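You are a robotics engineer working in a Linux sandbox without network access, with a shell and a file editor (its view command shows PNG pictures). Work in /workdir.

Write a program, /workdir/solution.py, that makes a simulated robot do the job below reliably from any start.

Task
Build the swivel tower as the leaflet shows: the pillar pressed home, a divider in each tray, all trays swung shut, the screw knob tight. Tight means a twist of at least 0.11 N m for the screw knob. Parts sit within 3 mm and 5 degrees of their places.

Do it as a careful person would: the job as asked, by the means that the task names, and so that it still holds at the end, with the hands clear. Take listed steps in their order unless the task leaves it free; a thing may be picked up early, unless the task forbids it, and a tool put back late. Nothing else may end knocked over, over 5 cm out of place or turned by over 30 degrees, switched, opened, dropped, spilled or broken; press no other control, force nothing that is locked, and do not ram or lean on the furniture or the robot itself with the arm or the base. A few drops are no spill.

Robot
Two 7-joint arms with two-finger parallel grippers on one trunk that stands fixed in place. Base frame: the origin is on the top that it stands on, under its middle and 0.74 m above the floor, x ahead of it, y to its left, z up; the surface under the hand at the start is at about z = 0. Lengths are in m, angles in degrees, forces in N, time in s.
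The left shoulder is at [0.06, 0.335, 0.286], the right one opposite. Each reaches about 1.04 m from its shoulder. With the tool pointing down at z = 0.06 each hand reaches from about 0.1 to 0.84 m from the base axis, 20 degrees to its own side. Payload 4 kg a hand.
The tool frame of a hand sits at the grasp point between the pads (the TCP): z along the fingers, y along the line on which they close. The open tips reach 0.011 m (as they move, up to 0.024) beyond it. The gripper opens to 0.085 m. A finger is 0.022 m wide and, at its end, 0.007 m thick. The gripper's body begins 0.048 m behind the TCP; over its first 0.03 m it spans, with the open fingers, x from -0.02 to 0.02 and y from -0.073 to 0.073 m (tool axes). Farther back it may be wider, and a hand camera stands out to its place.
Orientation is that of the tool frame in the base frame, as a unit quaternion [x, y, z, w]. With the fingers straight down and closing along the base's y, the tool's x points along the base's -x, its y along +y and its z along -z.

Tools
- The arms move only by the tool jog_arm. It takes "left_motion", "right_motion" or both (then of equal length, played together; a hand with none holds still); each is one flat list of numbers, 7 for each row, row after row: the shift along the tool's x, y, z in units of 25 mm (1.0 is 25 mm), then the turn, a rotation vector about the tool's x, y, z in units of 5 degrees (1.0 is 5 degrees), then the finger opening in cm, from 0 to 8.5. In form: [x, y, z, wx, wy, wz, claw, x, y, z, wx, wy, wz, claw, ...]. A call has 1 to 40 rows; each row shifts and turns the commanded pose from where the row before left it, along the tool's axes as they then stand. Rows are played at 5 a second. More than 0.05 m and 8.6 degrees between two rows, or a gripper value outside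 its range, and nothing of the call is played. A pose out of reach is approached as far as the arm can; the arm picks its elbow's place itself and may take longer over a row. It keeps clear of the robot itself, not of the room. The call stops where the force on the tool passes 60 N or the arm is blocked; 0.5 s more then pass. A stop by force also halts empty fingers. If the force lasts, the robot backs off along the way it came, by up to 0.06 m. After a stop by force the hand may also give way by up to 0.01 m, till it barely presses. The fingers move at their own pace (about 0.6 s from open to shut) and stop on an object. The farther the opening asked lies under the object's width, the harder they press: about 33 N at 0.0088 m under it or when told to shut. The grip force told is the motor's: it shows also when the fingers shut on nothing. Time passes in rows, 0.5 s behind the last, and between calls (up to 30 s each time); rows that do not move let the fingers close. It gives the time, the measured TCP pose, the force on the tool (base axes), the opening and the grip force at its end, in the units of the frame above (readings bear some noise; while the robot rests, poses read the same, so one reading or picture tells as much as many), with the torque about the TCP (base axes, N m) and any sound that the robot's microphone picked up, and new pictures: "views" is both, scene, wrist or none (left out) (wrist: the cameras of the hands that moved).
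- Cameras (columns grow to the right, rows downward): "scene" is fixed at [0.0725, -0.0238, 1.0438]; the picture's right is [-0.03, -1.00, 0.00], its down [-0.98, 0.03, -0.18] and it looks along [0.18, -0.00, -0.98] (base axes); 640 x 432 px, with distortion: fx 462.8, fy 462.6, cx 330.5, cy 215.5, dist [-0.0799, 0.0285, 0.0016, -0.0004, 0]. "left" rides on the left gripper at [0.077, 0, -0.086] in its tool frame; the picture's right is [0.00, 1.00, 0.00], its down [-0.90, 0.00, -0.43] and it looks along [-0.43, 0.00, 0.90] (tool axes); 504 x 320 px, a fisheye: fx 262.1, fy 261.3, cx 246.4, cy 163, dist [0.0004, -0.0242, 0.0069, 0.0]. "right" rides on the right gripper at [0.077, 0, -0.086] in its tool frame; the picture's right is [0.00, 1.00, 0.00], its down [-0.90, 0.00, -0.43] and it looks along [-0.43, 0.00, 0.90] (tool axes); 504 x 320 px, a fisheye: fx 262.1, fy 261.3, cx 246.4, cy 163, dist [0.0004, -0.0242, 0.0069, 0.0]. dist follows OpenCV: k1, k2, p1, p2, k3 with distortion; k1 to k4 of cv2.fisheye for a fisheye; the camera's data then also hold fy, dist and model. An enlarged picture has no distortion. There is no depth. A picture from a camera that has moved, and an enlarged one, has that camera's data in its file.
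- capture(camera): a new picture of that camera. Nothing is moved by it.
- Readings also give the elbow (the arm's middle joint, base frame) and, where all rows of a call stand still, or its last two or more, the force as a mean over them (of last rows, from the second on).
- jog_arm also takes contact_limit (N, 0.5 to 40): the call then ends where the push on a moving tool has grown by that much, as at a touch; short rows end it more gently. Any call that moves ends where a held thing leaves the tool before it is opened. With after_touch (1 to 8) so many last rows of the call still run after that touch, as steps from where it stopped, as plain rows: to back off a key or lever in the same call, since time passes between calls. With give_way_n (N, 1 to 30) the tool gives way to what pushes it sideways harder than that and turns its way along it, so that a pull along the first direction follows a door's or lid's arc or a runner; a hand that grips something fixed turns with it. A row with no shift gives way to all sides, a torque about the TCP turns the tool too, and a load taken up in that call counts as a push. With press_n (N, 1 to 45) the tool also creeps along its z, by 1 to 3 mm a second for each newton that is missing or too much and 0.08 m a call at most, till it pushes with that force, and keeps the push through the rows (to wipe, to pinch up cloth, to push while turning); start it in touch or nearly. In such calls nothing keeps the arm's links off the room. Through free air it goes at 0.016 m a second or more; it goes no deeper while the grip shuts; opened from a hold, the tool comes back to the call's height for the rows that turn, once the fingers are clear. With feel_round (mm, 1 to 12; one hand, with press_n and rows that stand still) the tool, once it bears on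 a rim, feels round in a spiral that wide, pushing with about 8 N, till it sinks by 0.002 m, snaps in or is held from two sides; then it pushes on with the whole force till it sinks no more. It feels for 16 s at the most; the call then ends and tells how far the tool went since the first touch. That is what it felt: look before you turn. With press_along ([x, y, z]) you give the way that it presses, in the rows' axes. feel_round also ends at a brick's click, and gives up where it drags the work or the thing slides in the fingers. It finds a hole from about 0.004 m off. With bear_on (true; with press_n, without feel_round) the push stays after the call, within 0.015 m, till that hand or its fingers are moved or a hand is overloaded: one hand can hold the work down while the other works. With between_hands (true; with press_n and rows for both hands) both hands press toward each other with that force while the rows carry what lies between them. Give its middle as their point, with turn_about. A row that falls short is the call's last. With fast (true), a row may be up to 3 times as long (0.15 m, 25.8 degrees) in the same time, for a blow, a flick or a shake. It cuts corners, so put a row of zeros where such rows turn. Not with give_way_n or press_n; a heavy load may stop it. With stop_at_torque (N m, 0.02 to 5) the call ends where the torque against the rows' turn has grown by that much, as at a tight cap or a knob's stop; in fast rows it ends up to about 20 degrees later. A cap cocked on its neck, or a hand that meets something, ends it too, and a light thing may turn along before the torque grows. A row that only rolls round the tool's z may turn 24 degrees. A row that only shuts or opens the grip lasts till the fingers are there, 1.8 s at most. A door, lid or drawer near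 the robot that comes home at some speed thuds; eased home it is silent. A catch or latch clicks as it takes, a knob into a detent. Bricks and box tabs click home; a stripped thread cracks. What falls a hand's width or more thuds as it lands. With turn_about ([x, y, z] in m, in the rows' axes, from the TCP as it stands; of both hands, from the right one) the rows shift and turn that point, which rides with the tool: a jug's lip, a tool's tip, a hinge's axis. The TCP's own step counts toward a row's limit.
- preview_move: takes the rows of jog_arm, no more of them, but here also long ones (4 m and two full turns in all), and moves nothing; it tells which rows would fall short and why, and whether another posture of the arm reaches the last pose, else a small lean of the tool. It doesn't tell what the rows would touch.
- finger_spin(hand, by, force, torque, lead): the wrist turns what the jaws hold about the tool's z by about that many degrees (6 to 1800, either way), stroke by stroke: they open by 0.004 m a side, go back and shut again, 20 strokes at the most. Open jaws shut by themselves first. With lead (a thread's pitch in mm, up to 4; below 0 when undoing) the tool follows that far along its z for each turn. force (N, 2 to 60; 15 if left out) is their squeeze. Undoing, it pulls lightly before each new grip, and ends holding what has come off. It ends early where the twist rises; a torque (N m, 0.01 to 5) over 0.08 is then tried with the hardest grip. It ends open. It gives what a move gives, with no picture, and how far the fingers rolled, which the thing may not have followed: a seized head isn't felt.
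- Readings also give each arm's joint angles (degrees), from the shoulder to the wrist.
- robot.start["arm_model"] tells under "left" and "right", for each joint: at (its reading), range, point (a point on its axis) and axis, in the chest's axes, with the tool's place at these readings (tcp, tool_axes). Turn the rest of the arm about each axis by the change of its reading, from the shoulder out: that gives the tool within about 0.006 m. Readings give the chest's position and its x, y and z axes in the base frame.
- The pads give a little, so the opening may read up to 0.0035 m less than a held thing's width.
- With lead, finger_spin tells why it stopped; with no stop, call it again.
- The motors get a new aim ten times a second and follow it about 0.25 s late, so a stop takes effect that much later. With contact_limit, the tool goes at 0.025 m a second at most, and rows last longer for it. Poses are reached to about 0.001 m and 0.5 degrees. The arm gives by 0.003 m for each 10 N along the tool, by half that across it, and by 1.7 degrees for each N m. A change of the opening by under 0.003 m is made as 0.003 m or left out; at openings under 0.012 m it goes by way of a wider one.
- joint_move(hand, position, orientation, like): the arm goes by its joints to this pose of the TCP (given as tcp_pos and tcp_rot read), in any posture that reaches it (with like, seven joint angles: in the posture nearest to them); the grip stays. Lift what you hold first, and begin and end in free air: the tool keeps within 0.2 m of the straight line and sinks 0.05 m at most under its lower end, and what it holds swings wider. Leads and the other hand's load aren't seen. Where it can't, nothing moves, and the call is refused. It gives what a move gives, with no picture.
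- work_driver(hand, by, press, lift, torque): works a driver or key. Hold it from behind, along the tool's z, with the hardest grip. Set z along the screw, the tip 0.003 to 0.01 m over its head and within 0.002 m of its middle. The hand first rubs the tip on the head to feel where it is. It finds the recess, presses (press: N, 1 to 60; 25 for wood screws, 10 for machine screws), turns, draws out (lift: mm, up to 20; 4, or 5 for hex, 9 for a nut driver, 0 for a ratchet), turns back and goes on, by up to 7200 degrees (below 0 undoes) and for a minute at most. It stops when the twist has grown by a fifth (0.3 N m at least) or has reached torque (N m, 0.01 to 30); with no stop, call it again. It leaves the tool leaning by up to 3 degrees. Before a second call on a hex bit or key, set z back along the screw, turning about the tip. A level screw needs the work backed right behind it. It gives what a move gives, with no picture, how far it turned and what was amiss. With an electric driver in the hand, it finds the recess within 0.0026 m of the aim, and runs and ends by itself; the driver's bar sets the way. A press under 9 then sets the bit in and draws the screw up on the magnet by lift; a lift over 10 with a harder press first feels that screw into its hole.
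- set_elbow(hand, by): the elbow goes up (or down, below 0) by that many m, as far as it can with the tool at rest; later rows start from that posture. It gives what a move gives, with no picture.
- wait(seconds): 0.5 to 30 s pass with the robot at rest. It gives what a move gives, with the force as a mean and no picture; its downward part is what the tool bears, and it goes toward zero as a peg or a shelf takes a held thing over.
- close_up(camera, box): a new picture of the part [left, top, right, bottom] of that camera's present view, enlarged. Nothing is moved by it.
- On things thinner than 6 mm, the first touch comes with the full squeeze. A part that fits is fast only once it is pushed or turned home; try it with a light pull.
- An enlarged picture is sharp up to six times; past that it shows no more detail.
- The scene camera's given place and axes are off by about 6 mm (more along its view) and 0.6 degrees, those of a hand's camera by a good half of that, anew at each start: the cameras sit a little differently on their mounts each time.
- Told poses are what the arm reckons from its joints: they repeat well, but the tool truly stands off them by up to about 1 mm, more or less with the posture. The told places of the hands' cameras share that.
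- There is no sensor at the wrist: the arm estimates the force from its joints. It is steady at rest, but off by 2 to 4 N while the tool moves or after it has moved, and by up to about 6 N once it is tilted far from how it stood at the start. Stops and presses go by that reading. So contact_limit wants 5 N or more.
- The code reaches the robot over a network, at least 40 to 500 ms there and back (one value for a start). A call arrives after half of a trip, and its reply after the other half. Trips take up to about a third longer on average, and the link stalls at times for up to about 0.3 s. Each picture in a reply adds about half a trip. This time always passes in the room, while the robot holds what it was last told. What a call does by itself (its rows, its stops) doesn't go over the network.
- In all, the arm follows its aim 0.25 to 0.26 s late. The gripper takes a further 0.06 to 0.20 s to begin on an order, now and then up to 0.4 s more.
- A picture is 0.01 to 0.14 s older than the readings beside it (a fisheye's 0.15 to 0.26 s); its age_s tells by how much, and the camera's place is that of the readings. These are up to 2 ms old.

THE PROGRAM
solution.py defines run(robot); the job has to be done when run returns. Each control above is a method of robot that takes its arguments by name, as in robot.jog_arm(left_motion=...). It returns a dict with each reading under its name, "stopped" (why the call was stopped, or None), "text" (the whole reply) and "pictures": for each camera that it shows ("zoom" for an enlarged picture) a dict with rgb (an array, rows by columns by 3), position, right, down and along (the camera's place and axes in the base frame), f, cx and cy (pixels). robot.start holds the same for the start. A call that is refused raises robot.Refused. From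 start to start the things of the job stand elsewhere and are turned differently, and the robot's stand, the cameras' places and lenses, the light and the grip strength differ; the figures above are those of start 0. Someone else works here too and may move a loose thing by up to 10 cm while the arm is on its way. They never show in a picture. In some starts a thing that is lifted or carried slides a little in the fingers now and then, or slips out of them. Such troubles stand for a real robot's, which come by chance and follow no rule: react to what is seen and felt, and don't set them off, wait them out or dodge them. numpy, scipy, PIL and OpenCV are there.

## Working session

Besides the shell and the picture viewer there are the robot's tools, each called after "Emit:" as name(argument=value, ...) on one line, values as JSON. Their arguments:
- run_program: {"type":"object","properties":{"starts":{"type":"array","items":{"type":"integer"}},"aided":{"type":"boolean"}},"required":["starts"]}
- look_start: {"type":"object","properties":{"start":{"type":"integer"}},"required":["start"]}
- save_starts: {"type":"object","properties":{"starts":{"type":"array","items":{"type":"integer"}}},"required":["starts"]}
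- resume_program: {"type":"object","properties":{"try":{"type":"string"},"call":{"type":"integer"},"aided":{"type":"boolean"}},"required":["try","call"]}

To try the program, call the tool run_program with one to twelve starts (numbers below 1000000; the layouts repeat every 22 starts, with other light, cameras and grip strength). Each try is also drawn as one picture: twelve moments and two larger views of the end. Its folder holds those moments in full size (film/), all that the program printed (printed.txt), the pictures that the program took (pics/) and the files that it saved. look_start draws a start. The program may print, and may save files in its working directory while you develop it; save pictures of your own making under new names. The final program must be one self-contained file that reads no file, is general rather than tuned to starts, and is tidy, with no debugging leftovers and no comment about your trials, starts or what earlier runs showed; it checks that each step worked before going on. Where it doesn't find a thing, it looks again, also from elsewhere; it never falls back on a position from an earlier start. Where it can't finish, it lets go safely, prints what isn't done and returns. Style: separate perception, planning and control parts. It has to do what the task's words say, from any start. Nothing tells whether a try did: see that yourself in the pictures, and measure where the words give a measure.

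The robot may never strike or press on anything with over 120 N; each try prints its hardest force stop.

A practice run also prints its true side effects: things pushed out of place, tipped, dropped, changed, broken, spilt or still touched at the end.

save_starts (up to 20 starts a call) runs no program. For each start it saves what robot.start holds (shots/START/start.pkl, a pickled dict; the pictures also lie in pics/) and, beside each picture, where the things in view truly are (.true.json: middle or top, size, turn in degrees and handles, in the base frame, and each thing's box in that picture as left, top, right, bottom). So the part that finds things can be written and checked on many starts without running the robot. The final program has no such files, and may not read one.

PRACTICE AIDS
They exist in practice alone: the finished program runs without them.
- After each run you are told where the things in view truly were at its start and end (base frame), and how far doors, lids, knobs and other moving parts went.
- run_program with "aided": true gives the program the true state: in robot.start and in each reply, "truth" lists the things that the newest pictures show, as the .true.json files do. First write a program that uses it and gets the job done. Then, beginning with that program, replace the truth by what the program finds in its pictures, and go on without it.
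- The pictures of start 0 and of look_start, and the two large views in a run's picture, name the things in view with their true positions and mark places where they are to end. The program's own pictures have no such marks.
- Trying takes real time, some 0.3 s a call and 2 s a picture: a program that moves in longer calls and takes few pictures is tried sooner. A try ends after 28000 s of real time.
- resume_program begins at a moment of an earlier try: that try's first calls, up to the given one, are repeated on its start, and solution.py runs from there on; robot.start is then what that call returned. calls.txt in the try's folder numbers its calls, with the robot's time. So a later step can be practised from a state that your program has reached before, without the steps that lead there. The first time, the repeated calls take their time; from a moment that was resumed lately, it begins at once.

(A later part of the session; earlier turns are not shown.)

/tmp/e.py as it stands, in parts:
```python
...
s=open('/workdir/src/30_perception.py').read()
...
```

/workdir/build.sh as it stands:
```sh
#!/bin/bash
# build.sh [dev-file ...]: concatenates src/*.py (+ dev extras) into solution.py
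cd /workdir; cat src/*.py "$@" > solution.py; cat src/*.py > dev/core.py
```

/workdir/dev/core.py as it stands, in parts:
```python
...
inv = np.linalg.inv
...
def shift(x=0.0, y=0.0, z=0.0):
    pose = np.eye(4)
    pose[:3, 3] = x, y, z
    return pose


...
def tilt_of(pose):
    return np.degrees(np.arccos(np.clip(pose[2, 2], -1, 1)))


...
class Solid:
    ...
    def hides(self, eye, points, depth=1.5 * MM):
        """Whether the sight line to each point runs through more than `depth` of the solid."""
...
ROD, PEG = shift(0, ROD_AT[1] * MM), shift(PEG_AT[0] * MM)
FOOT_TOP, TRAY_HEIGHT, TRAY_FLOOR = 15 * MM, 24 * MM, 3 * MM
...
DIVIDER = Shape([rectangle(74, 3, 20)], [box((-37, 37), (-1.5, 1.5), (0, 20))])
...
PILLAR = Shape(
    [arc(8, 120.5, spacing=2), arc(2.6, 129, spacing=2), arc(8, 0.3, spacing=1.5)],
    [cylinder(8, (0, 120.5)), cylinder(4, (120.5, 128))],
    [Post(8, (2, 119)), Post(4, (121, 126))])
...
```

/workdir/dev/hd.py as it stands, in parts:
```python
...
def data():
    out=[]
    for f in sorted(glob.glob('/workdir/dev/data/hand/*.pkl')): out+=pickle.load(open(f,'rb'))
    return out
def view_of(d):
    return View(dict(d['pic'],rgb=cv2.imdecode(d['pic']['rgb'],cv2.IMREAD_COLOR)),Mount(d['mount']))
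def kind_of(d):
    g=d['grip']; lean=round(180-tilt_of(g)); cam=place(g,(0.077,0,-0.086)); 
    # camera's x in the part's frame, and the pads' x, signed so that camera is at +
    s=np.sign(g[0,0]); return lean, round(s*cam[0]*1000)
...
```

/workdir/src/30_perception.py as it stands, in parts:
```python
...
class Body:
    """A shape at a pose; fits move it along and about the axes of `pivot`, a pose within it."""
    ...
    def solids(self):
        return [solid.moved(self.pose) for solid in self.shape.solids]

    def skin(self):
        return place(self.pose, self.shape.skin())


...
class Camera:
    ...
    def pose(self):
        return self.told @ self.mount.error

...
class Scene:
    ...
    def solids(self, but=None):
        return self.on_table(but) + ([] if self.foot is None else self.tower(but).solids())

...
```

```bash
cd /workdir; cat src/40_planning.py | sed -n 401,770p; cat src/50_control.py
```

```text
    """Chooses arms, grips and routes that keep clear of everything known."""
    HOVER, HEADROOM, STANDOFF = 0.06, 0.21, 0.08
    TABLE = box((-2000, 2000), (-2000, 2000), (-100, 0))

    def __init__(self, chains):
        self.chains, self.robot, self.bench = chains, robot_solids(chains), []
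        self.place, self.skins = shift(), {}
        self.shunned = []    # tool poses at which taking the present part has failed
        self.blamed = []     # the arm that was to carry it, for each try that failed
        self.neighbour = {side: cylinder(60, (200, 720)).moved(chains[opposite(side)].base)
                          for side in chains}

    def set_bench(self, pose, board):
        self.place, self.bench = pose, bench_solids(pose, board)

    def vantage(self, spot):
        """The point from which a hand looks down on a place, well off where the wall may be."""
        farthest = self.place[1, 3] + 0.65 if self.bench else 0.3
        return np.clip(spot[:3, 3], (0.22, -0.8, 0.32), (0.44, farthest, 0.32))

    def skin(self, gap):
        """Points on the fingers and on the rest of the hand."""
        if gap not in self.skins:
            self.skins[gap] = [np.vstack([solid.surface(spacing) for solid in solids(gap)])
                               for solids, spacing in ((finger_solids, 7 * MM),
                                                       (hand_solids, 12 * MM))]
        return self.skins[gap]

    def crowding(self, pose, gap, things):
        """How near the hand comes to things at a pose: 0 is free, inf is too near."""
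        fingers, hand = (place(pose, points) for points in self.skin(gap))
        balls = place(pose, HAND_BALLS[:, :3])

        def near(solids):
            return [s for s in solids if (s.distance(balls) - HAND_BALLS[:, 3]).min() < 0.045]

        things, fixed = near(things), near(self.robot + self.bench)
        spare = min(clearance(fingers, [*things, self.TABLE]) * 4 - 6 * MM,
                    clearance(hand, things) - 4 * MM, hand[:, 2].min() - 0.015,
                    clearance(np.vstack([fingers, hand]), fixed) - 8 * MM)
        return np.inf if spare < 0 else 1.5 * max(1 - spare / 0.012, 0) ** 2

    def sweep(self, side, poses, elbows):
        """The balls that an arm sweeps, or None if it would meet the bench or the other arm."""
        balls = self.chains[side].balls(poses, np.array(elbows))
        links = balls[:-len(HAND_BALLS) * len(poses)]
        hit = any((solid.distance(links[:, :3]) < links[:, 3]).any() for solid in self.bench)
        hit |= (self.neighbour[side].distance(balls[:, :3]) < balls[:, 3] + 0.005).any()
        return None if hit else balls

    def trace(self, side, joints, poses):
        """The route along given poses, or None if the arm cannot follow them."""
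        if not poses:
            return Route([], joints, np.empty((0, 4)))
        followed = self.chains[side].follow(joints, poses)
        balls = self.sweep(side, poses, followed[1]) if followed else None
        return None if balls is None else Route([(poses, None)], followed[0], balls)

    def route(self, side, joints, start, end, things, load=(), dip=0.0, fussy=False):
        """A route up, across and down, from whose end the tool can sink by `dip` and rise again.

        `load` holds points of a carried part in the tool frame.  A fussy route must leave the
        arm in a good posture.
        """
        body = np.vstack([HAND_BALLS, *(np.r_[point, 0] for point in load)])
        fixed = [*self.bench, *self.robot, self.TABLE]

        def gaps(poses, solids):
            centres = np.stack([place(pose, body[:, :3]) for pose in poses])
            return np.array([(solid.distance(centres) - body[:, 3]).min() for solid in solids])

        allowed = gaps([start, end], fixed) - 4 * MM

        def clear(poses, margin):
            least = np.r_[np.minimum(allowed, margin), [margin] * len(things)]
            return (gaps(poses, fixed + things) > least).all()

        low = shift(z=-dip) @ end
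        onward = climb(end, low) + climb(low, raised(end, self.HEADROOM if dip else 0))
        glides, spare = itertools.tee(self.glides(side, joints, start, end, clear))
        easy = (route for route in glides if self.chains[side].is_easy(route.joints))
        swings, high = self.swings(side, joints, start, end, clear), raised(end, self.HEADROOM)
        both = (first + then for first in self.glides(side, joints, start, high, clear)
                for then in self.swings(side, first.joints, high, end, clear))
        routes = itertools.chain(easy, swings, both, () if fussy else spare)
        return next((route for route in routes if self.trace(side, route.joints, onward)), None)

    def glides(self, side, joints, start, end, clear):
        """The lowest clear routes in rows: a straight one, and one round the shoulder."""
        chain = self.chains[side]
        roll = 360 * round((chain.roll(end) - chain.roll(start) - yaw_of(inv(start) @ end)) / 360)
        for pivot in (None, chain.shoulder[:2]):
            for height in np.arange(min(start[2, 3], end[2, 3]), 0.45, 0.02):
                up, over = raised(start, height), raised(end, height)
                if clear([up, *glide(up, over, 0.02, 12, roll, pivot)], 0.015):
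                    poses = (climb(start, up) + glide(up, over, extra_roll=roll, pivot=pivot)
                             + climb(over, end))
                    route = self.trace(side, joints, poses)
                    if route:
                        yield route
                    break

    def swings(self, side, joints, start, end, clear):
        """Clear routes that cross over by the joints, into the posture with the elbow up."""
        chain = self.chains[side]
        heights = np.arange(min(start[2, 3], end[2, 3]), 0.45, 0.03)
        for swivel in (0, 35, -35):
            for height in heights[heights > 0.11]:
                up, over = raised(start, height), raised(end, height)
                goal = chain.natural(over, swivel)
                if goal is None or any(abs(goal - other).max() < 0.3 for other in chain.refused):
                    continue
                first = self.trace(side, joints, climb(start, up))
                last = first and self.trace(side, goal, climb(over, end))
                if not last:
                    continue
                poses, _, elbows = zip(*map(chain.forward, np.linspace(first.joints, goal, 24)))
                balls, path = self.sweep(side, poses, elbows), np.array(poses)[:, :3, 3]
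                if (balls is not None and balls[:, 2].min() > 0.08 and clear(poses, 0.035)
                        and cdist(path, np.linspace(path[0], path[-1])).min(1).max() < 0.18
                        and path[:, 2].min() > height - 0.04):
                    yield first + Route([(over, goal)], goal, balls) + last
                    break

    def berths(self, side, start):
        """Poses at which an idle hand can wait, each with the room that its arm then takes."""
        chain, outward = self.chains[side], 1 if side == "left" else -1
        roll = np.clip(chain.roll(start), -120, 120)
        for out, angle in itertools.product((0.38, 0.5, 0.28), range(-20, 121, 20)):
            pose = chain.upright(place(chain.base @ turn_z(outward * angle), (out, 0, 0.32)), roll)
            if clearance(place(pose, HAND_BALLS[:, :3]), self.bench) > 0.07:
                yield pose, chain.balls([pose], chain.elbow(pose)[None])

    def can_yield(self, side, joints, pose, wanted):
        """Whether an idle arm is, or could be put, out of the room that is wanted."""
        chain = self.chains[side]
        now = chain.balls([pose], chain.forward(joints)[2][None])
        return any(ball_gap(balls, wanted) > 0.015
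                   for _, balls in itertools.chain([(pose, now)], self.berths(side, pose)))

    def parking(self, side, joints, start, things, wanted, taken):
        """A route out of the room that is `wanted`, which avoids the room that is `taken`."""
        chain = self.chains[side]
        berths = [(ball_gap(balls, wanted), pose) for pose, balls in self.berths(side, start)]
        route_to = functools.cache(lambda k: self.route(side, joints, start, berths[k][1], things))
        for margin, k in itertools.product((0.12, 0.06, 0.02, 0), range(len(berths))):
            gap, end = berths[k]
            route = gap > margin - 0.03 and route_to(k)
            there = route and chain.balls([end], chain.forward(route.joints)[2][None])
            if route and ball_gap(there, wanted) > margin and ball_gap(route.balls, taken) > -0.01:
                return route
        return None

    def roll_range(self, side, joints, pose, gap, things):
        """The least and the greatest roll that the tool can take on the spot, and their room."""
        chain, ends, balls = self.chains[side], [], [np.empty((0, 4))]
        for way in (-1, 1):
            at, roll = joints, chain.roll(pose)
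            while way * roll < 120:
                rolled = chain.upright(pose[:3, 3], roll + 8 * way)
                route = self.crowding(rolled, gap, things) < np.inf and self.trace(side, at, [rolled])
                if not route:
                    break
                at, roll = route.joints, roll + 8 * way
                balls.append(route.balls)
            ends.append(roll)
        return *ends, np.vstack(balls)

    def picks(self, source, arms, grips):
        """All ways to take a part that are in reach and clear, the cheapest first."""
        picks = []
        for (side, (_, now)), grip in itertools.product(arms.items(), grips):
            chain, pose = self.chains[side], source.pose @ grip.pose
            if pose[2, 2] < -0.4:
                failed = sum(norm((pose - other)[:3, 3]) < 0.012
                             and abs(pose[:3, 1] @ other[:3, 1]) > 0.9 for other in self.shunned)
                cost = (grip.cost + 2 * failed + max(self.blamed.count(side) - 1, 0)
                        + self.effort(side, source, pose, grip.opening)
                        + abs(chain.roll(pose) - chain.roll(now)) / 600)
                picks += [Transfer(side, grip, None, cost)] * bool(cost < np.inf)
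        return sorted(picks, key=lambda pick: pick.cost)

    def choices(self, kind, source, target, picks):
        """The transfers that begin with some picks and end clear, the cheapest first."""
        choices = []
        for pick, angle in itertools.product(picks, kind.turns):
            chain, grip, part = self.chains[pick.side], pick.grip, target.pose @ turn_z(angle)
            cost = pick.cost + self.effort(pick.side, target, part @ grip.pose, grip.opening)
            if cost < np.inf:
                cost += abs(chain.roll(part @ grip.pose) - chain.roll(source.pose @ grip.pose)) / 600
                choices.append(Transfer(pick.side, grip, part, cost))
        return sorted(choices, key=lambda choice: choice.cost)

    def effort(self, side, site, pose, opening):
        """How hard it is for an arm to work at a pose: 0 is easy, inf is impossible."""
        chain = self.chains[side]
        strain, room = chain.strain(pose), self.neighbour[side].distance(chain.wrist(pose))
        if strain == np.inf or room < 0.06:
            return np.inf
        strain += max((0.16 - room) / 0.05, 0) ** 2
        key = tuple(np.rint(pose[:3].ravel() * 1000).astype(int))
        if key not in site.crowding:
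            site.crowding[key] = self.crowding(pose, opening, site.things)
        return strain + site.crowding[key]

    def visit(self, side, joints, start, site, low, load=()):
        """The route to a site, down to a pose there and up again, or None."""
        high = shift(z=site.above) @ low
        over = self.route(side, joints, start, high, site.things, load, site.above, True)
        dip = over and self.trace(side, over.joints, climb(high, low) + climb(low, high))
        return dip and over + dip

    def rehearse(self, kind, source, target, choice, arms):
        """Whether the arm can make a transfer from where it is; notes the room that it needs."""
        side, grip = choice.side, choice.grip
        if (side, grip) not in source.visits:
            source.visits[side, grip] = self.visit(side, *arms[side], source, source.pose @ grip.pose)
        route = source.visits[side, grip]
        if route and target:
            start = shift(z=source.above) @ source.pose @ grip.pose
            load = place(inv(grip.pose), kind.shape.skin())
            then = self.visit(side, route.joints, start, target, choice.target @ grip.pose, load)
            route = then and route + then
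        choice.balls, other = route and route.balls, opposite(side)
        return bool(route) and self.can_yield(other, *arms[other], route.balls)

    def transfer(self, kind, source, target, arms, picks):
        """The cheapest transfer that an arm can follow, or None; with no target, a mere pick."""
        tried = []
        for choice in self.choices(kind, source, target, picks) if target else picks:
            pick = source.pose @ choice.grip.pose
            alike = sum(side == choice.side and norm(pose - pick) < 0.3 for side, pose in tried)
            if alike < 2 and len(tried) < 16:
                if self.rehearse(kind, source, target, choice, arms):
                    return choice
                tried.append((choice.side, pick))
        return None

    def free_spots(self, shape, things):
        """A few places on the table with room for a part, as near to both arms as can be."""
        radius = norm(shape.skin()[:, :2], axis=1).max() / MM
        disc = np.vstack([arc((radius + 8) * share, 2, spacing=8) for share in (1, 0.7, 0.35)])

        def ease(spot):
            return sum(min(chain.strain(chain.upright(place(spot, (0, 0, 0.03)), 0)), 3)
                       for chain in self.chains.values())

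        def room(spot):
            return clearance(place(spot, disc[:, :3]), things + self.robot + self.bench)

        spots = [self.place @ shift(x, y) for x in np.arange(-0.39, -0.02, 0.03)
                 for y in np.arange(-0.23, 0.36, 0.03)]
        chosen = []
        for spot in sorted(spots, key=lambda spot: ease(spot) - 5 * min(room(spot), 0.04)):
            if len(chosen) < 6 and room(spot) > 0 and all(apart(spot, s) > 0.07 for s in chosen):
                chosen.append(spot)
        return chosen

    def stops(self, kind, things, target, arms):
        """Where a part may be stood on its way to a target, each with the cost of going on."""
        stops = []
        for spot in self.free_spots(kind.shape, things):
            for angle in (0,) if kind.turns == ANY_TURN else np.arange(4) * 90 / len(kind.turns):
                stop = Site(spot @ turn_z(angle), things, self.HOVER)
                onward = self.choices(kind, stop, target, self.picks(stop, arms, kind.grips))
                stops.append((onward[0].cost if onward else 100, stop))
        return sorted(stops, key=lambda stop: stop[0])

    def relay(self, kind, source, stops, arms, picks):
        """The cheapest transfer to one of some stops, and its cost with that of going on."""
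        ways = [(choice.cost + onward, stop) for onward, stop in stops
                for choice in self.choices(kind, source, stop, picks)[:1]]
        for cost, stop in sorted(ways, key=lambda way: way[0])[:8]:
            choice = self.transfer(kind, source, stop, arms, picks)
            if choice:
                return cost, choice
        return np.inf, None

    def landings(self, kind, side, grip, stops):
        """The poses at which an arm can stand a part that it holds, the best first."""
        costs = [(onward + self.effort(side, stop, pose @ grip.pose, grip.opening), pose)
                 for onward, stop in stops for pose in (stop.pose @ turn_z(a) for a in kind.turns)]
        return [pose for cost, pose in sorted(costs, key=lambda way: way[0]) if cost < 100]

    def layings(self, kind, side, grip, things):
        """The poses at which an arm that points straight down can lay down a part that it holds."""
        height = max(place(inv(grip.pose), kind.shape.skin())[:, 2].max(), finger_reach(grip.width))
        return [self.chains[side].upright(place(spot, (0, 0, height)), roll) @ inv(grip.pose)
                for spot in self.free_spots(kind.shape, things) for roll in (0, 90, -90)]

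    def can_share(self, first, second):
        """Whether two hands keep clear of each other in their grips on one part."""
        if first.pose[:3, 2] @ second.pose[:3, 2] > 0.55:
            return False
        for still, moving in ((first, second), (second, first)):
            solids = [solid.moved(inv(moving.pose) @ still.pose)
                      for solid in finger_solids(still.width) + hand_solids(still.width)]
            for gap, back in ((moving.width, 0), (moving.opening, 0), (moving.opening, 0.02)):
                if clearance(np.vstack(self.skin(gap)) - [0, 0, back], solids) < 4 * MM:
                    return False
        return True

    def takeovers(self, kind, side, held, stops):
        """Grips for the other arm on a held part: first those in which it can stand the part,
        then those from which it can hand it back in such a grip, then any that lean less."""
        grips = sorted(kind.grips + kind.spare, key=lambda grip: grip.cost + grip.lean / 100)

        @functools.cache
        def stands(side, grip):
            return grip.lean < 60 and any(
                onward < 100 and self.chains[side].strain(stop.pose @ turn_z(angle) @ grip.pose) < 2
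                for onward, stop in stops for angle in kind.turns[::2])

        def returns(grip):
            return any(stands(side, other) and self.can_share(grip, other) for other in grips[:150])

        for suits in (lambda grip: stands(opposite(side), grip), returns,
                      lambda grip: grip.lean < held.lean - 30):
            yield from (grip for grip in grips if self.can_share(held, grip) and suits(grip))

    def meetings(self, side, held, taken, things):
        """The poses of a part at which the other arm can take it over, each with its cost."""
        across = unit(held.pose[:3, 2] - taken.pose[:3, 2]) * (-1 if side == "left" else 1)
        frame = shift(*held.pose[:3, 3])
        frame[:3, :3] = Rotation.align_vectors([across], [[0, 1, 0]])[0].as_matrix()
        hands, found = ((side, held), (opposite(side), taken)), []
        middle = np.clip(self.place[1, 3], -0.3, 0.3)
        for roll, pitch in itertools.product(range(-45, 46, 15), range(0, 360, 20)):
            attitude = turn_x(roll) @ turn_y(pitch) @ inv(frame)
            if max((attitude @ grip.pose)[2, 2] for _, grip in hands) > 0.05:
                continue
            for x, y, yaw in itertools.product((0.26, 0.36), (0, middle / 2, middle), (0, 30, -30)):
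                pose = shift(x, y, 0.23) @ turn_z(yaw) @ attitude
                cost = sum(self.chains[arm].strain(pose @ grip.pose) for arm, grip in hands)
                found.append((cost + 3 * abs(y - middle) + abs(roll) / 90 + abs(yaw) / 90, pose))
        site = Site(shift(), things, 0)
        found = [(cost + sum(self.effort(arm, site, pose @ grip.pose, grip.opening)
                             for arm, grip in hands), pose)
                 for cost, pose in sorted(found, key=lambda way: way[0])[:12]]
        return [way for way in found if way[0] < 12]

    def handover(self, kind, side, held, stops, arms, things):
        """How the other arm can take over a held part, or None."""
        taker, ways = opposite(side), []
        for grip in itertools.islice(self.takeovers(kind, side, held, stops), 40):
            ways += [Transfer(taker, grip, pose, cost + grip.cost)
                     for cost, pose in self.meetings(side, held, grip, things)[:3]]
            if len(ways) > 15:
                break
        load = place(inv(held.pose), kind.shape.skin())
        for way in sorted(ways, key=lambda way: way.cost):
            giving, taking = way.target @ held.pose, way.target @ way.grip.pose
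            out, ready = (pose @ shift(z=-self.STANDOFF) for pose in (giving, taking))
            first = self.route(side, *arms[side], giving, things, load)
            held_out = hand_at(giving, held.width) + Body(kind.shape, way.target).solids()
            second = first and self.route(taker, *arms[taker], ready, things + held_out)
            if (second and self.trace(taker, second.joints, glide(ready, taking))
                    and self.trace(side, first.joints, glide(giving, out))):
                return way
        return None


# ======================================================================================
# Control
# ======================================================================================

class Arm:
    """One arm with its gripper and its camera."""
    WIDE, TOUCH, HARDEST_TWIST = 85 * MM, 7, 0.4

    def __init__(self, robot, side):
        self.robot, self.side = robot, side
        start = robot.start
        chest = shift(*start["chest position"])
        chest[:3, :3] = np.array(start["chest axes"]).T
        self.chain, self.heard = Chain(start["arm_model"][side], chest), ""
        self.read(start)
        self.aim, self.claw = self.pose, self.WIDE
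        self.lens, self.mount = start["pictures"][side], Mount()
        self.eye = inv(self.pose) @ told_pose(self.lens)

    def read(self, reply):
        side = self.side
        self.pose = shift(*reply[f"{side}_tcp_pos"])
        self.pose[:3, :3] = Rotation.from_quat(reply[f"{side}_tcp_rot"]).as_matrix()
        self.joints, self.gap = np.radians(reply[f"{side}_joint angles"]), reply[f"{side}_finger_gap"]
        self.elbow, self.squeeze = np.array(reply[f"{side}_elbow"]), reply[f"{side}_grasp_force"]
        self.heard += str(reply.get("heard", ""))
        return reply

    def balls(self):
        return self.chain.balls([self.pose], self.elbow[None])

    def rows(self, poses):
        """The flat list of rows that leads from the present aim through some poses."""
        steps = np.array([step_between(a, b) for a, b in zip([self.aim, *poses], poses)])
        return np.c_[steps[:, :3] / 0.025, np.degrees(steps[:, 3:]) / 5,
                     np.full(len(poses), self.claw * 100)].ravel().tolist()

    def note(self, reply, aim):
        """Takes in the reply to rows that led to `aim`; tells why they fell short, if they did."""
        self.read(reply)
        short = reply["stopped"] or ("out of reach" if "out of reach" in reply["text"] else None)
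        self.aim = self.pose if short else aim
        return short

    def play(self, poses, **options):
        """Plays rows through some poses; gives the last reply and why they fell short, if so."""
        for first in range(0, len(poses), 40):
            part = poses[first:first + 40]
            reply = self.robot.jog_arm(**{f"{self.side}_motion": self.rows(part)}, **options)
            short = self.note(reply, part[-1])
            if short:
                break
        return reply, short

    def trim(self):
        """In free air the tool rests within a step of its aim, which keeps the aim known."""
        off = np.clip(self.aim[:3, 3] - self.pose[:3, 3], -0.65 * MM, 0.65 * MM)
        twist = np.clip(rotation_vector(self.aim @ inv(self.pose)), -0.005, 0.005)
        self.aim = turn(twist) @ self.pose
        self.aim[:3, 3] = self.pose[:3, 3] + off

    def follow(self, poses):
        """Goes through free air and comes to rest."""
        short = self.play([*poses, poses[-1]])[1]
        if short:
            raise Trouble(f"the {self.side} arm fell short: {short}")
        self.trim()

    def take(self, route):
        for way, joints in route.legs:
            if joints is None:
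                self.follow(way)
            else:
                self.swing(way, joints)

    def swing(self, pose, joints):
        """Goes to a pose by the joints."""
        try:
            reply = self.robot.joint_move(
                hand=self.side, position=pose[:3, 3].tolist(), like=np.degrees(joints).tolist(),
                orientation=Rotation.from_matrix(pose[:3, :3]).as_quat().tolist())
        except self.robot.Refused:
            self.chain.refused.append(joints)
            raise
        short = self.note(reply, pose)
        if short:
            raise Trouble(f"the {self.side} arm fell short: {short}")
        self.trim()
        self.move(pose)

    def move(self, pose, step=0.048):
        self.follow(glide(self.aim, pose, step))

    def rise(self, height, step=0.02):
        self.move(shift(z=height) @ self.aim, step)

    def feel(self, poses):
        """Goes through poses as far as the way is free; tells whether it touched something."""
        short = self.play(poses, contact_limit=self.TOUCH)[1]
        if short and "force" not in short:
            raise Trouble(f"the {self.side} arm fell short: {short}")
        return bool(short)

    def reach(self, pose, step=5 * MM):
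        return self.feel(glide(self.aim, pose, step, 2))

    def press(self, force, seconds, **options):
        """Pushes straight down with a force."""
        along = (-self.pose[2, :3]).tolist()
        self.play([self.aim] * round(5 * seconds), press_n=force, press_along=along, **options)
        self.aim = self.pose

    def set_jaws(self, opening):
        self.claw = opening
        self.play([self.aim])

    def holds(self, grip):
        return self.claw == 0 and abs(self.gap - grip.width) < max(0.15 * grip.width, 2.2 * MM)

    def twist(self, axis, angle, force):
        """Presses down and turns clockwise round an upright axis; tells if the torque stopped it."""
        angles = np.linspace(0, angle, int(np.ceil(angle / 8)) + 1)
        poses = [axis @ turn_z(-angle) @ inv(axis) @ self.aim for angle in (0, *angles)]
        short = self.play(poses, press_n=force, stop_at_torque=self.HARDEST_TWIST)[1]
        self.aim = self.pose
        if short and "torque" not in short:
            raise Trouble(f"the {self.side} arm fell short: {short}")
        return bool(short)

    def roll_to(self, roll):
        """Rolls the tool on the spot, the way that the last joint allows."""
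        angle = roll - self.chain.roll(self.aim)
        shares = np.linspace(0, 1, int(abs(angle) / 20) + 2)[1:]
        self.follow([self.aim @ turn_z(share * angle) for share in shares])

    def camera(self, pose):
        """The hand's camera as it would stand with the tool at a pose."""
        return Camera(self.lens, pose @ self.eye, self.mount, hand_at(pose, self.gap))

    def view(self, picture):
        return View(picture, self.mount, hand_at(self.pose, self.gap))

    def glance(self):
        return self.view(self.robot.capture(camera=self.side)["pictures"][self.side])

    def close_up(self, points, margin=12):
        """An enlarged view of some points."""
        camera = self.camera(self.pose)
        pixels = np.clip(camera.project(points)[0], 0, camera.size)
        middle = (pixels.min(0) + pixels.max(0)) / 2
        half = np.maximum(np.ptp(pixels, axis=0) / 2 + margin, 42)
        corners = np.clip([middle - half, middle + half], 0, camera.size).astype(int)
        reply = self.robot.close_up(camera=self.side, box=corners.ravel().tolist())
        return self.view(reply["pictures"]["zoom"])


def follow_together(robot, paths):
    """Plays a path for each of both arms at the same time and brings them to rest."""
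    count = max(len(poses) for poses in paths.values()) + 1
    paths = {arm: poses + poses[-1:] * (count - len(poses)) for arm, poses in paths.items()}
    for first in range(0, count, 40):
        parts = {arm: poses[first:first + 40] for arm, poses in paths.items()}
        reply = robot.jog_arm(**{f"{arm.side}_motion": arm.rows(part) for arm, part in parts.items()})
        if any([arm.note(reply, part[-1]) for arm, part in parts.items()]):
            return
    for arm in paths:
        arm.trim()
```

```bash
cd /workdir/dev; cat hd.py; cat hd3.py; cat mockall.sh; cat rec.py
```

```text
from util import *; import glob
def data():
    out=[]
    for f in sorted(glob.glob('/workdir/dev/data/hand/*.pkl')): out+=pickle.load(open(f,'rb'))
    return out
def view_of(d):
    return View(dict(d['pic'],rgb=cv2.imdecode(d['pic']['rgb'],cv2.IMREAD_COLOR)),Mount(d['mount']))
def kind_of(d):
    g=d['grip']; lean=round(180-tilt_of(g)); cam=place(g,(0.077,0,-0.086)); 
    # camera's x in the part's frame, and the pads' x, signed so that camera is at +
    s=np.sign(g[0,0]); return lean, round(s*cam[0]*1000)
def dev(d,pose):
    """off from the planned grip, at the pivot"""
    planned=d['tool']@inv(d['grip']); piv=d['grip']@shift(z=finger_reach(d['width'])-5*MM)
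    s=step_between(planned@piv,pose@piv); return np.array([s[0]/MM,s[1]/MM,s[2]/MM,np.degrees(s[4])])
if __name__=='__main__':
    D=[d for d in data() if d['fitting']]; import collections
    G=collections.defaultdict(list)
    for d in D: G[kind_of(d)].append(d)
    for k in sorted(G):
        A=[d for d in G[k] if d['caller']=='align' and d['failures']==0]; T=[d for d in G[k] if d['caller']=='has_tipped']
        E=np.array([dev(d,d['after']) for d in A if d['after'] is not None])
        print(k,len(A),'none',sum(d['after'] is None for d in A),'median',np.median(E,0).round(1),'mad',np.median(abs(E-np.median(E,0)),0).round(1),'| tipped none',sum(d['after'] is None for d in T),'of',len(T))
        for d in A:
            if d['after'] is not None:
                e=dev(d,d['after'])
                if abs(e[0])>2.2 or abs(e[2])>1.5 or abs(e[3])>2: print('    ',d['run'],d['n'],e.round(1))
        for d in T:
            t=d['after'] is not None and tilt_of(inv(d['before'])@d['after'])
            if d['after'] is None or t>2: print('    T',d['run'],d['n'],t)
from hd import *; from hd2 import draw; import core
ENDS=Shape([line((x,-1.5,z),(x,1.5,z),spacing=0.5) for x in(-37,37) for z in(2,20)],[box((-37,37),(-1.5,1.5),(2,20))])
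def fit2(body,view,solids,span,w):
    start, coarse = body.frame, np.array([1, 0.6, 1, 1, 2, 0.8])
    likely = in_metres((3, 6, 1.5, 1, 1.5, 3))
    for span, ticks in ((span, coarse), (np.minimum(span, coarse), coarse / 4)):
        axes = [np.linspace(-s, s, 2 * int(np.ceil(s / tick)) + 1) for s, tick in zip(span, ticks)]
        steps = in_metres(list(itertools.product(*axes)))
        contrast = flute_contrast(body, view, solids, steps)
        ends=sum(t.votes(steps,ticks[0]*MM/2)/18 for t in traces_of(Body(ENDS,body.pose,body.pivot),[view],solids))
        far = np.log1p(((steps + step_between(start, body.frame)) / likely) ** 2).sum(1)
        best = np.argmax((contrast + w*ends+ 0.01) * (1 - 0.05 * far))
        body.step(steps[best])
    return contrast[best], (ends+0*contrast)[best]
def run(d,w,slit,start=None):
    v=view_of(d); piv=inv(d['before'])@d['tool']@shift(z=finger_reach(d['width'])-5*MM)
    b=Body(DIVIDER,d['before'] if start is None else start,piv)
    S=[s.moved(d['tool']) for s in finger_solids(slit*MM)] if slit else []
    r=fit2(b,v,S,(6,2.4,4,0,10,0),w); return b.pose,r
if __name__=='__main__':
    D=[d for d in data() if d['fitting'] and d['caller']=='align' and d['failures']==0]
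    rng=np.random.default_rng(0); P=[nudge(in_metres((rng.uniform(-4,4),rng.uniform(-1,1),rng.uniform(-2,2),0,rng.uniform(-5,5),0))) for d in D]
    for w,slit in eval(sys.argv[1]):
        E=[];C=[];F=[]
        for d,p in zip(D,P):
            pose,r=run(d,w,slit); E.append(dev(d,pose)); C.append(r)
            piv=inv(d['before'])@d['tool']@shift(z=finger_reach(d['width'])-5*MM)
            pose2,r=run(d,w,slit,d['before']@piv@p@inv(piv)); F.append(dev(d,pose2)-E[-1])
        E,C,F=map(np.array,(E,C,F)); far=np.array([kind_of(d)[1]>100 for d in D])
        print(w,slit,'rms short',np.sqrt((E[far]**2).mean(0)).round(2),'long',np.sqrt((E[~far]**2).mean(0)).round(2),'min contrast',np.sort(C[:,0])[:4].round(2),'ends',np.median(C[far,1]).round(2),np.median(C[~far,1]).round(2),
              '| perturbed: x>1.5',(abs(F[far,0])>1.5).sum(),(abs(F[~far,0])>1.5).sum(),'rms',np.sqrt((F**2).mean(0)).round(2))
        print('   ',[(d['run'][-2:],d['n'],e.round(1).tolist()) for d,e in zip(D,E) if abs(e[0])>2.3 or abs(e[2])>1.9 or abs(e[3])>2])
cd /workdir; cat src/*.py > dev/core.py; export OMP_NUM_THREADS=1 OPENBLAS_NUM_THREADS=1; (python3 dev/mock.py "${1:-range(0,10)}" > /tmp/a.txt 2>&1 & python3 dev/mock.py "${2:-range(10,20)}" > /tmp/b.txt 2>&1; wait); cat /tmp/a.txt /tmp/b.txt | cut -c1-400


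# ---------------------------------------------------------------- dev recorder
import pickle as _pk, os as _os, sys as _sys, time as _time, traceback as _tb
class _Rec:
    def __init__(s, robot, past=None):
        s._r, s.Refused, s._past, s._f, s._n = robot, robot.Refused, list(past or []), open("log.pkl", "wb"), 0
        s.start = s._past.pop(0)[2] if s._past else robot.start
        s._save("start", {}, s.start)
    def _save(s, name, kw, reply):
        if isinstance(reply, dict) and reply.get("pictures"):
            reply = dict(reply, pictures={k: dict(p, rgb=cv2.imencode(".png", p["rgb"], [cv2.IMWRITE_PNG_COMPRESSION, 1])[1]) for k, p in reply["pictures"].items()})
        _pk.dump((name, kw, reply), s._f); s._f.flush()
    def __getattr__(s, name):
        def call(**kw):
            if s._past:
                was, _, reply = s._past.pop(0)
                assert was == name, (was, name, s._n)
            else:
                try: reply = getattr(s._r, name)(**kw)
                except s.Refused as e: reply = str(e)
            s._n += 1; s._save(name, kw, reply)
            if isinstance(reply, dict) and "clock" in reply:
                s._t0 = s.__dict__.get("_t0", reply["clock"])
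                if reply["clock"] - s._t0 > LIMIT: raise RuntimeError("dev time limit")
            if isinstance(reply, str): raise s.Refused(reply)
            return reply
        return call
def _load(path):
    out = []
    with open(path, "rb") as f:
        while True:
            try: name, kw, r = _pk.load(f)
            except EOFError: return out
            if isinstance(r, dict):
                for p in (r.get("pictures") or {}).values(): p["rgb"] = cv2.imdecode(p["rgb"], cv2.IMREAD_COLOR)
            out.append((name, kw, r))
SNAP, LIMIT = None, 2500
def _job(robot):
    if not SNAP: return Job(_Rec(robot))
    S = _pk.load(open(SNAP, "rb")); job = Job(_Rec(robot, [("start", {}, S["start"])])); sc = job.scene
    unpack = lambda d: {k: Body(globals()[s], p) for k, (s, p) in d.items()}
    sc.foot, sc.fixed, sc.loose, sc.built = S["foot"], unpack(S["fixed"]), unpack(S["loose"]), unpack(S["built"])
    for s, a in job.arms.items():
        a.read(S["last"]); a.mount.error, a.mount.weight, a.aim, a.claw = S["arms"][s]
    job.last_seen, job.screwed, job.working, job.pressed = S["last_seen"], S["screwed"], job.arms.get(S["working"]), "pillar" in sc.built
    if S["hold"]:
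        side, name, pose, tool = S["hold"]; kind = next(s.kind for s in job.steps if s.name == name)
        job.hold = Hold(job.arms[side], kind.shape, min(kind.grips + kind.spare, key=lambda g: norm(g.pose - pose)), tool)
    job.planner.set_bench(sc.bench(), None); job.survey = lambda: None
    add = job.add; job.add = lambda step: None if step.name in sc.built else add(step)
    job.resumed = S["step"]
    return job
def _go(job):
    job.run()
def run(robot):
    _go(_job(robot))
_stroke = Job.stroke
def _st(s, arm, last):
    noted = s.scene.foot; r = _stroke(s, arm, last)
    if r or s.screwed > 2100: print(f"[{s.screwed:.0f} {r} {yaw_of(inv(noted) @ s.scene.foot):.0f}]", end=" ")
    return r
Job.stroke = _st
```

```bash
cd /workdir/dev; cat mkhand.py; cat hd2.py | head -40; cat ed.py
```

```text
"""mkhand.py RUN...: saves every in-hand look at a divider"""
from replay import *; import replay as R
mod=R.module
def module(path):
    m=mod(path); f=m.Job.measure_hold
    def mh(s,step,*pts):
        h=s.hold; before=h.body.pose.copy(); r=f(s,step,*pts)
        if h.shape is m.DIVIDER:
            v=r[1]; out.append(dict(run=run,n=s.robot.n,caller=sys._getframe(1).f_code.co_name,pic=dict(v.picture,rgb=cv2.imencode('.png',v.picture['rgb'])[1]),mount=v.mount.error.copy(),tool=h.arm.pose.copy(),gap=h.arm.gap,
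              grip=h.grip.pose,width=h.grip.width,fitting=h.grip in step.kind.grips,before=before,after=r[0],failures=h.failures,foot=s.scene.foot,
              solids=[(x.pose,x.half,x.round,x.bore) for x in s.scene.tower().solids()]))
        return r
    m.Job.measure_hold=mh
    ll=m.Job.lower_lid
    def stop(*a): raise End('lid')
    m.Job.lower_lid=stop
    return m
R.module=module
for run in sys.argv[1:]:
    out=[]
    replay(run,None,hooks=(),quiet=True); pickle.dump(out,open(f'data/hand/{run}.pkl','wb')); print(run,len(out),flush=True)
from hd import *
def draw(d,poses,size=330):
    v=view_of(d); im=np.clip(v.picture['rgb']*1.5,0,255).astype(np.uint8).copy()
    C=np.array([(x,y,z) for x in(-37,37) for y in(-1.5,1.5) for z in(0,20)])*MM
    for pose,col in zip(poses,((0,255,0),(255,0,255),(0,200,255))):
        if pose is None: continue
        P=v.project(place(pose,C))[0]
        for p in P: cv2.circle(im,tuple(np.rint(p*8).astype(int)),14,col,-1,cv2.LINE_AA,3)
    mid=v.project(place(d['tool'],(0.015,0,0.01))[None])[0][0]; h=im.shape[0]; w=im.shape[1]
    x=int(np.clip(mid[0]-60,0,w-120)); im=im[:,x:x+120]; s=560/h; im=cv2.resize(im,None,fx=s,fy=s)
    out=np.zeros((560,140,3),np.uint8); out[:im.shape[0],:min(140,im.shape[1])]=im[:560,:140]
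    cv2.putText(out,f"{d['run'][-2:]} {d['n']} {kind_of(d)[0]}",(2,14),0,0.45,(255,255,0),1); return out
if __name__=='__main__':
    D=[d for d in data() if d['fitting'] and kind_of(d)[1]>110 and d['caller']=='align']
    D.sort(key=lambda d:-abs(dev(d,d['after'])[[0,2]]).max())
    save([draw(d,[d['after'],d['tool']@inv(d['grip'])]) for d in D[:26]],13)
def sub(f,a,b,c=1):
    f='/workdir/src/'+[x for x in __import__('os').listdir('/workdir/src') if x.startswith(f)][0]
    s=open(f).read(); assert s.count(a)>=1,(f,a); open(f,'w').write(s.replace(a,b,c))
def between(f,a,b,new):
    """replaces from the start of a up to (not including) b"""
    f='/workdir/src/'+[x for x in __import__('os').listdir('/workdir/src') if x.startswith(f)][0]
    s=open(f).read(); i=s.index(a); j=s.index(b,i+len(a)) if b else len(s); open(f,'w').write(s[:i]+new+s[j:])
```

```bash
cd /workdir; time bash dev/mockall.sh
```

```text
0 piR0 blL0 dL1 grL2 dL1 yeL0 dL1 orL1 dR1 reR0 dR0 liR0 knR1 | T330 c35 sw78 e2 g124
1 piR0 blL1> blL0 dL1 grR1 dL1 yeL0 dL1 orL1 dR1 reR0 dR0 liR0 knL0 | T388 c48 sw119 e4 g63
2 piR0 blL1 dL1 grR1 dL1 yeL0 dL1 orR0 dR1 reR0 dR0 liR0 knR0 | T357 c17 sw76 e3 g87
3 piL0 blL1 dL2 grR0 dL2 yeL0 dL1 orR0 dR1 reL0 dR0 liL0 knR1> knR0 | T389 c24 sw118 e3 g64
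4 piL0 blL3 dL2 grR2 dL2 yeL1 dL3 orL1 dR1 reR0 dR0 liL0 knL0 | T346 c16 sw138 e1 g61
5 piL0 blL1 dL1 grR1 dL1 yeL0 dL1 orR0 dR1 reR0 dR0 liR0 knR0 | T339 c15 sw69 e3 g62
6 piL0 blR0 dR2 grL4 dR2 yeR0 dR2 orL3> orL0 dL1 reL0 dR0 liL0 knR2> knL0 | T409 c44 sw85 e3 g29
7 piL0 blL1 dL3 grR1 dL3 yeL0 dR3 orR0 dR1 reL0 dR0 liR0 knL0 | T374 c9 sw118 e4 g69
8 piL0 blL2 dL1 grR1 dL1 yeR1 dL1 orR0 dR1 reL0 dR0 liL0 knR2> knR0 | T381 c13 sw72 e2 g75
9 piR1 blR3 dR4 grR1 dR4 yeR2 dR3 orL1 dR1 reR0 dR0 liR0 knR1> knL0 | T407 c15 sw72 e5 g19
10 piL0 blL1> blL1 dL1 grR2 dL1 yeL0 dL2 orR0 dR1 reR0 dR0 liR0 knL3 | T363 c33 sw119 e1 g28
11 piR0 blR1 dR6 grL1> grR1 dR6 yeR0 dR6 orL3 dR1 reL1 dL1 liL1 knR0 | T381 c33 sw115 e3 g22
12 piL0 blL2 dL1 grR1 dL1 yeL0 dL1 orR0 dR1 reR0 dR0 liL0 knL0 | T362 c15 sw90 e3 g79
13 piL0 blL3 dL3 grL1 dL3 yeL3 dL3 orL0 dL1 reL0 dL0 liL1 knL0 | T334 c11 sw80 e3 g104
14 piL0 blL1 dR3 grR0 dR3 yeL0 dR3 orR0 dR1 reL0 dR0 liL0 knL1> knL0 | T389 c26 sw77 e5 g79
15 piR0 blR1 dR2 grL2 dR2 yeR0 dR2 orR2 dR1 reL0 dR0 liR0 knR1 | T340 c18 sw103 e1 g49
16 piR0 blL2 dR5 grL1 dR4 yeR2 dR3 orL0 dR1 reR1 dR0 liL0 knR1 | T397 c20 sw137 e3 g72
17 piL0 blR1 dR2 grL2 dR2 yeR0 dR2 orL2 dL1 reL0 dL0 liL0 knR1 | T311 c11 sw57 e0 g96
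18 piR0 blL4 dL2 grR2 dL2 yeL0 dL2 orR0 dR1 reR0 dR0 liL0 knR1 | T359 c14 sw90 e2 g65
19 piL0 blR0 dR2 grL3 dR2 yeR0 dR2 orR1 dR1 reL0 dR0 liL0 knR1 | T331 c9 sw74 e1 g26
real	3m57.972s
user	4m57.057s
sys	0m0.148s
```

```bash
cd /workdir/dev; cat > hd4.py <<'E'
from hd import *
for d in data():
    if d['caller']!='has_tipped': continue
    v=view_of(d); b=Body(DIVIDER,d['before']); pil=Body(PILLAR,d['foot']@PEG@shift(z=FOOT_TOP))
    h=np.any([s.hides(v.pose[:3,3],b.skin()) for s in pil.solids()],0).mean()
    t=None if d['after'] is None else round(tilt_of(inv(d['before'])@d['after']),1)
    if h>0 or t is None or t>2: print(d['run'],d['n'],kind_of(d),round(h,2),t)
E
OMP_NUM_THREADS=1 python3 hd4.py
```

```text
029_start50 226 (0, 77) 0.25 0.0
029_start50 266 (0, 77) 0.12 0.0
029_start51 69 (6, 49) 0.38 0.5
029_start55 66 (6, 49) 1.0 0.0
029_start55 121 (6, 49) 0.25 1.0
029_start55 162 (6, 49) 0.25 0.0
029_start55 274 (6, 104) 0.12 0.0
031_start58 67 (6, 49) 1.0 None
031_start58 134 (6, 49) 0.25 0.0
031_start58 214 (6, 49) 0.12 0.0
031_start59 191 (0, 77) 0.25 0.0
031_start59 255 (0, 77) 0.12 0.0
031_start61 201 (0, 77) 0.25 0.0
031_start61 240 (0, 77) 0.12 0.0
031_start70 210 (0, 77) 0.25 0.5
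031_start70 251 (0, 77) 0.12 0.0
031_start71 251 (0, 77) 0.12 0.0
031_start72 212 (0, 77) 0.25 0.0
031_start72 252 (0, 77) 0.12 0.0
031_start73 68 (6, 49) 0.5 0.5
031_start73 112 (6, 49) 0.25 0.0
034_start76 200 (0, 77) 0.25 0.0
034_start76 240 (0, 77) 0.12 0.5
034_start77 69 (6, 49) 0.75 None
034_start77 82 (6, 49) 0.62 0.5
034_start77 138 (6, 49) 0.25 0.5
034_start77 179 (6, 49) 0.25 0.0
034_start77 248 (0, 77) 0.25 0.0
034_start77 289 (0, 77) 0.12 0.0
034_start79 61 (6, 49) 0.5 0.0
034_start79 100 (6, 49) 0.25 0.0
034_start80 89 (6, 49) 0.75 None
034_start81 192 (0, 77) 0.25 0.0
034_start81 234 (0, 77) 0.12 0.5
034_start82 75 (6, 49) 0.5 None
034_start82 85 (6, 49) 0.5 0.0
034_start82 126 (6, 49) 0.25 0.0
034_start82 166 (6, 49) 0.25 0.0
034_start83 235 (0, 77) 0.25 0.0
034_start83 297 (0, 77) 0.12 0.0
034_start84 308 (6, 49) 0.25 0.0
034_start84 389 (0, 77) 0.25 0.0
034_start85 192 (0, 77) 0.25 0.0
034_start85 233 (0, 77) 0.12 0.5
```

```bash
cd /workdir; ./build.sh dev/rec.py; cp -r src dev/src_base5; cd dev; (OMP_NUM_THREADS=1 nice python3 hd3.py "[(0,0),(0.08,0),(0.14,0)]" > /tmp/hd3.txt 2>&1 &)
```

```text
(no output)
```

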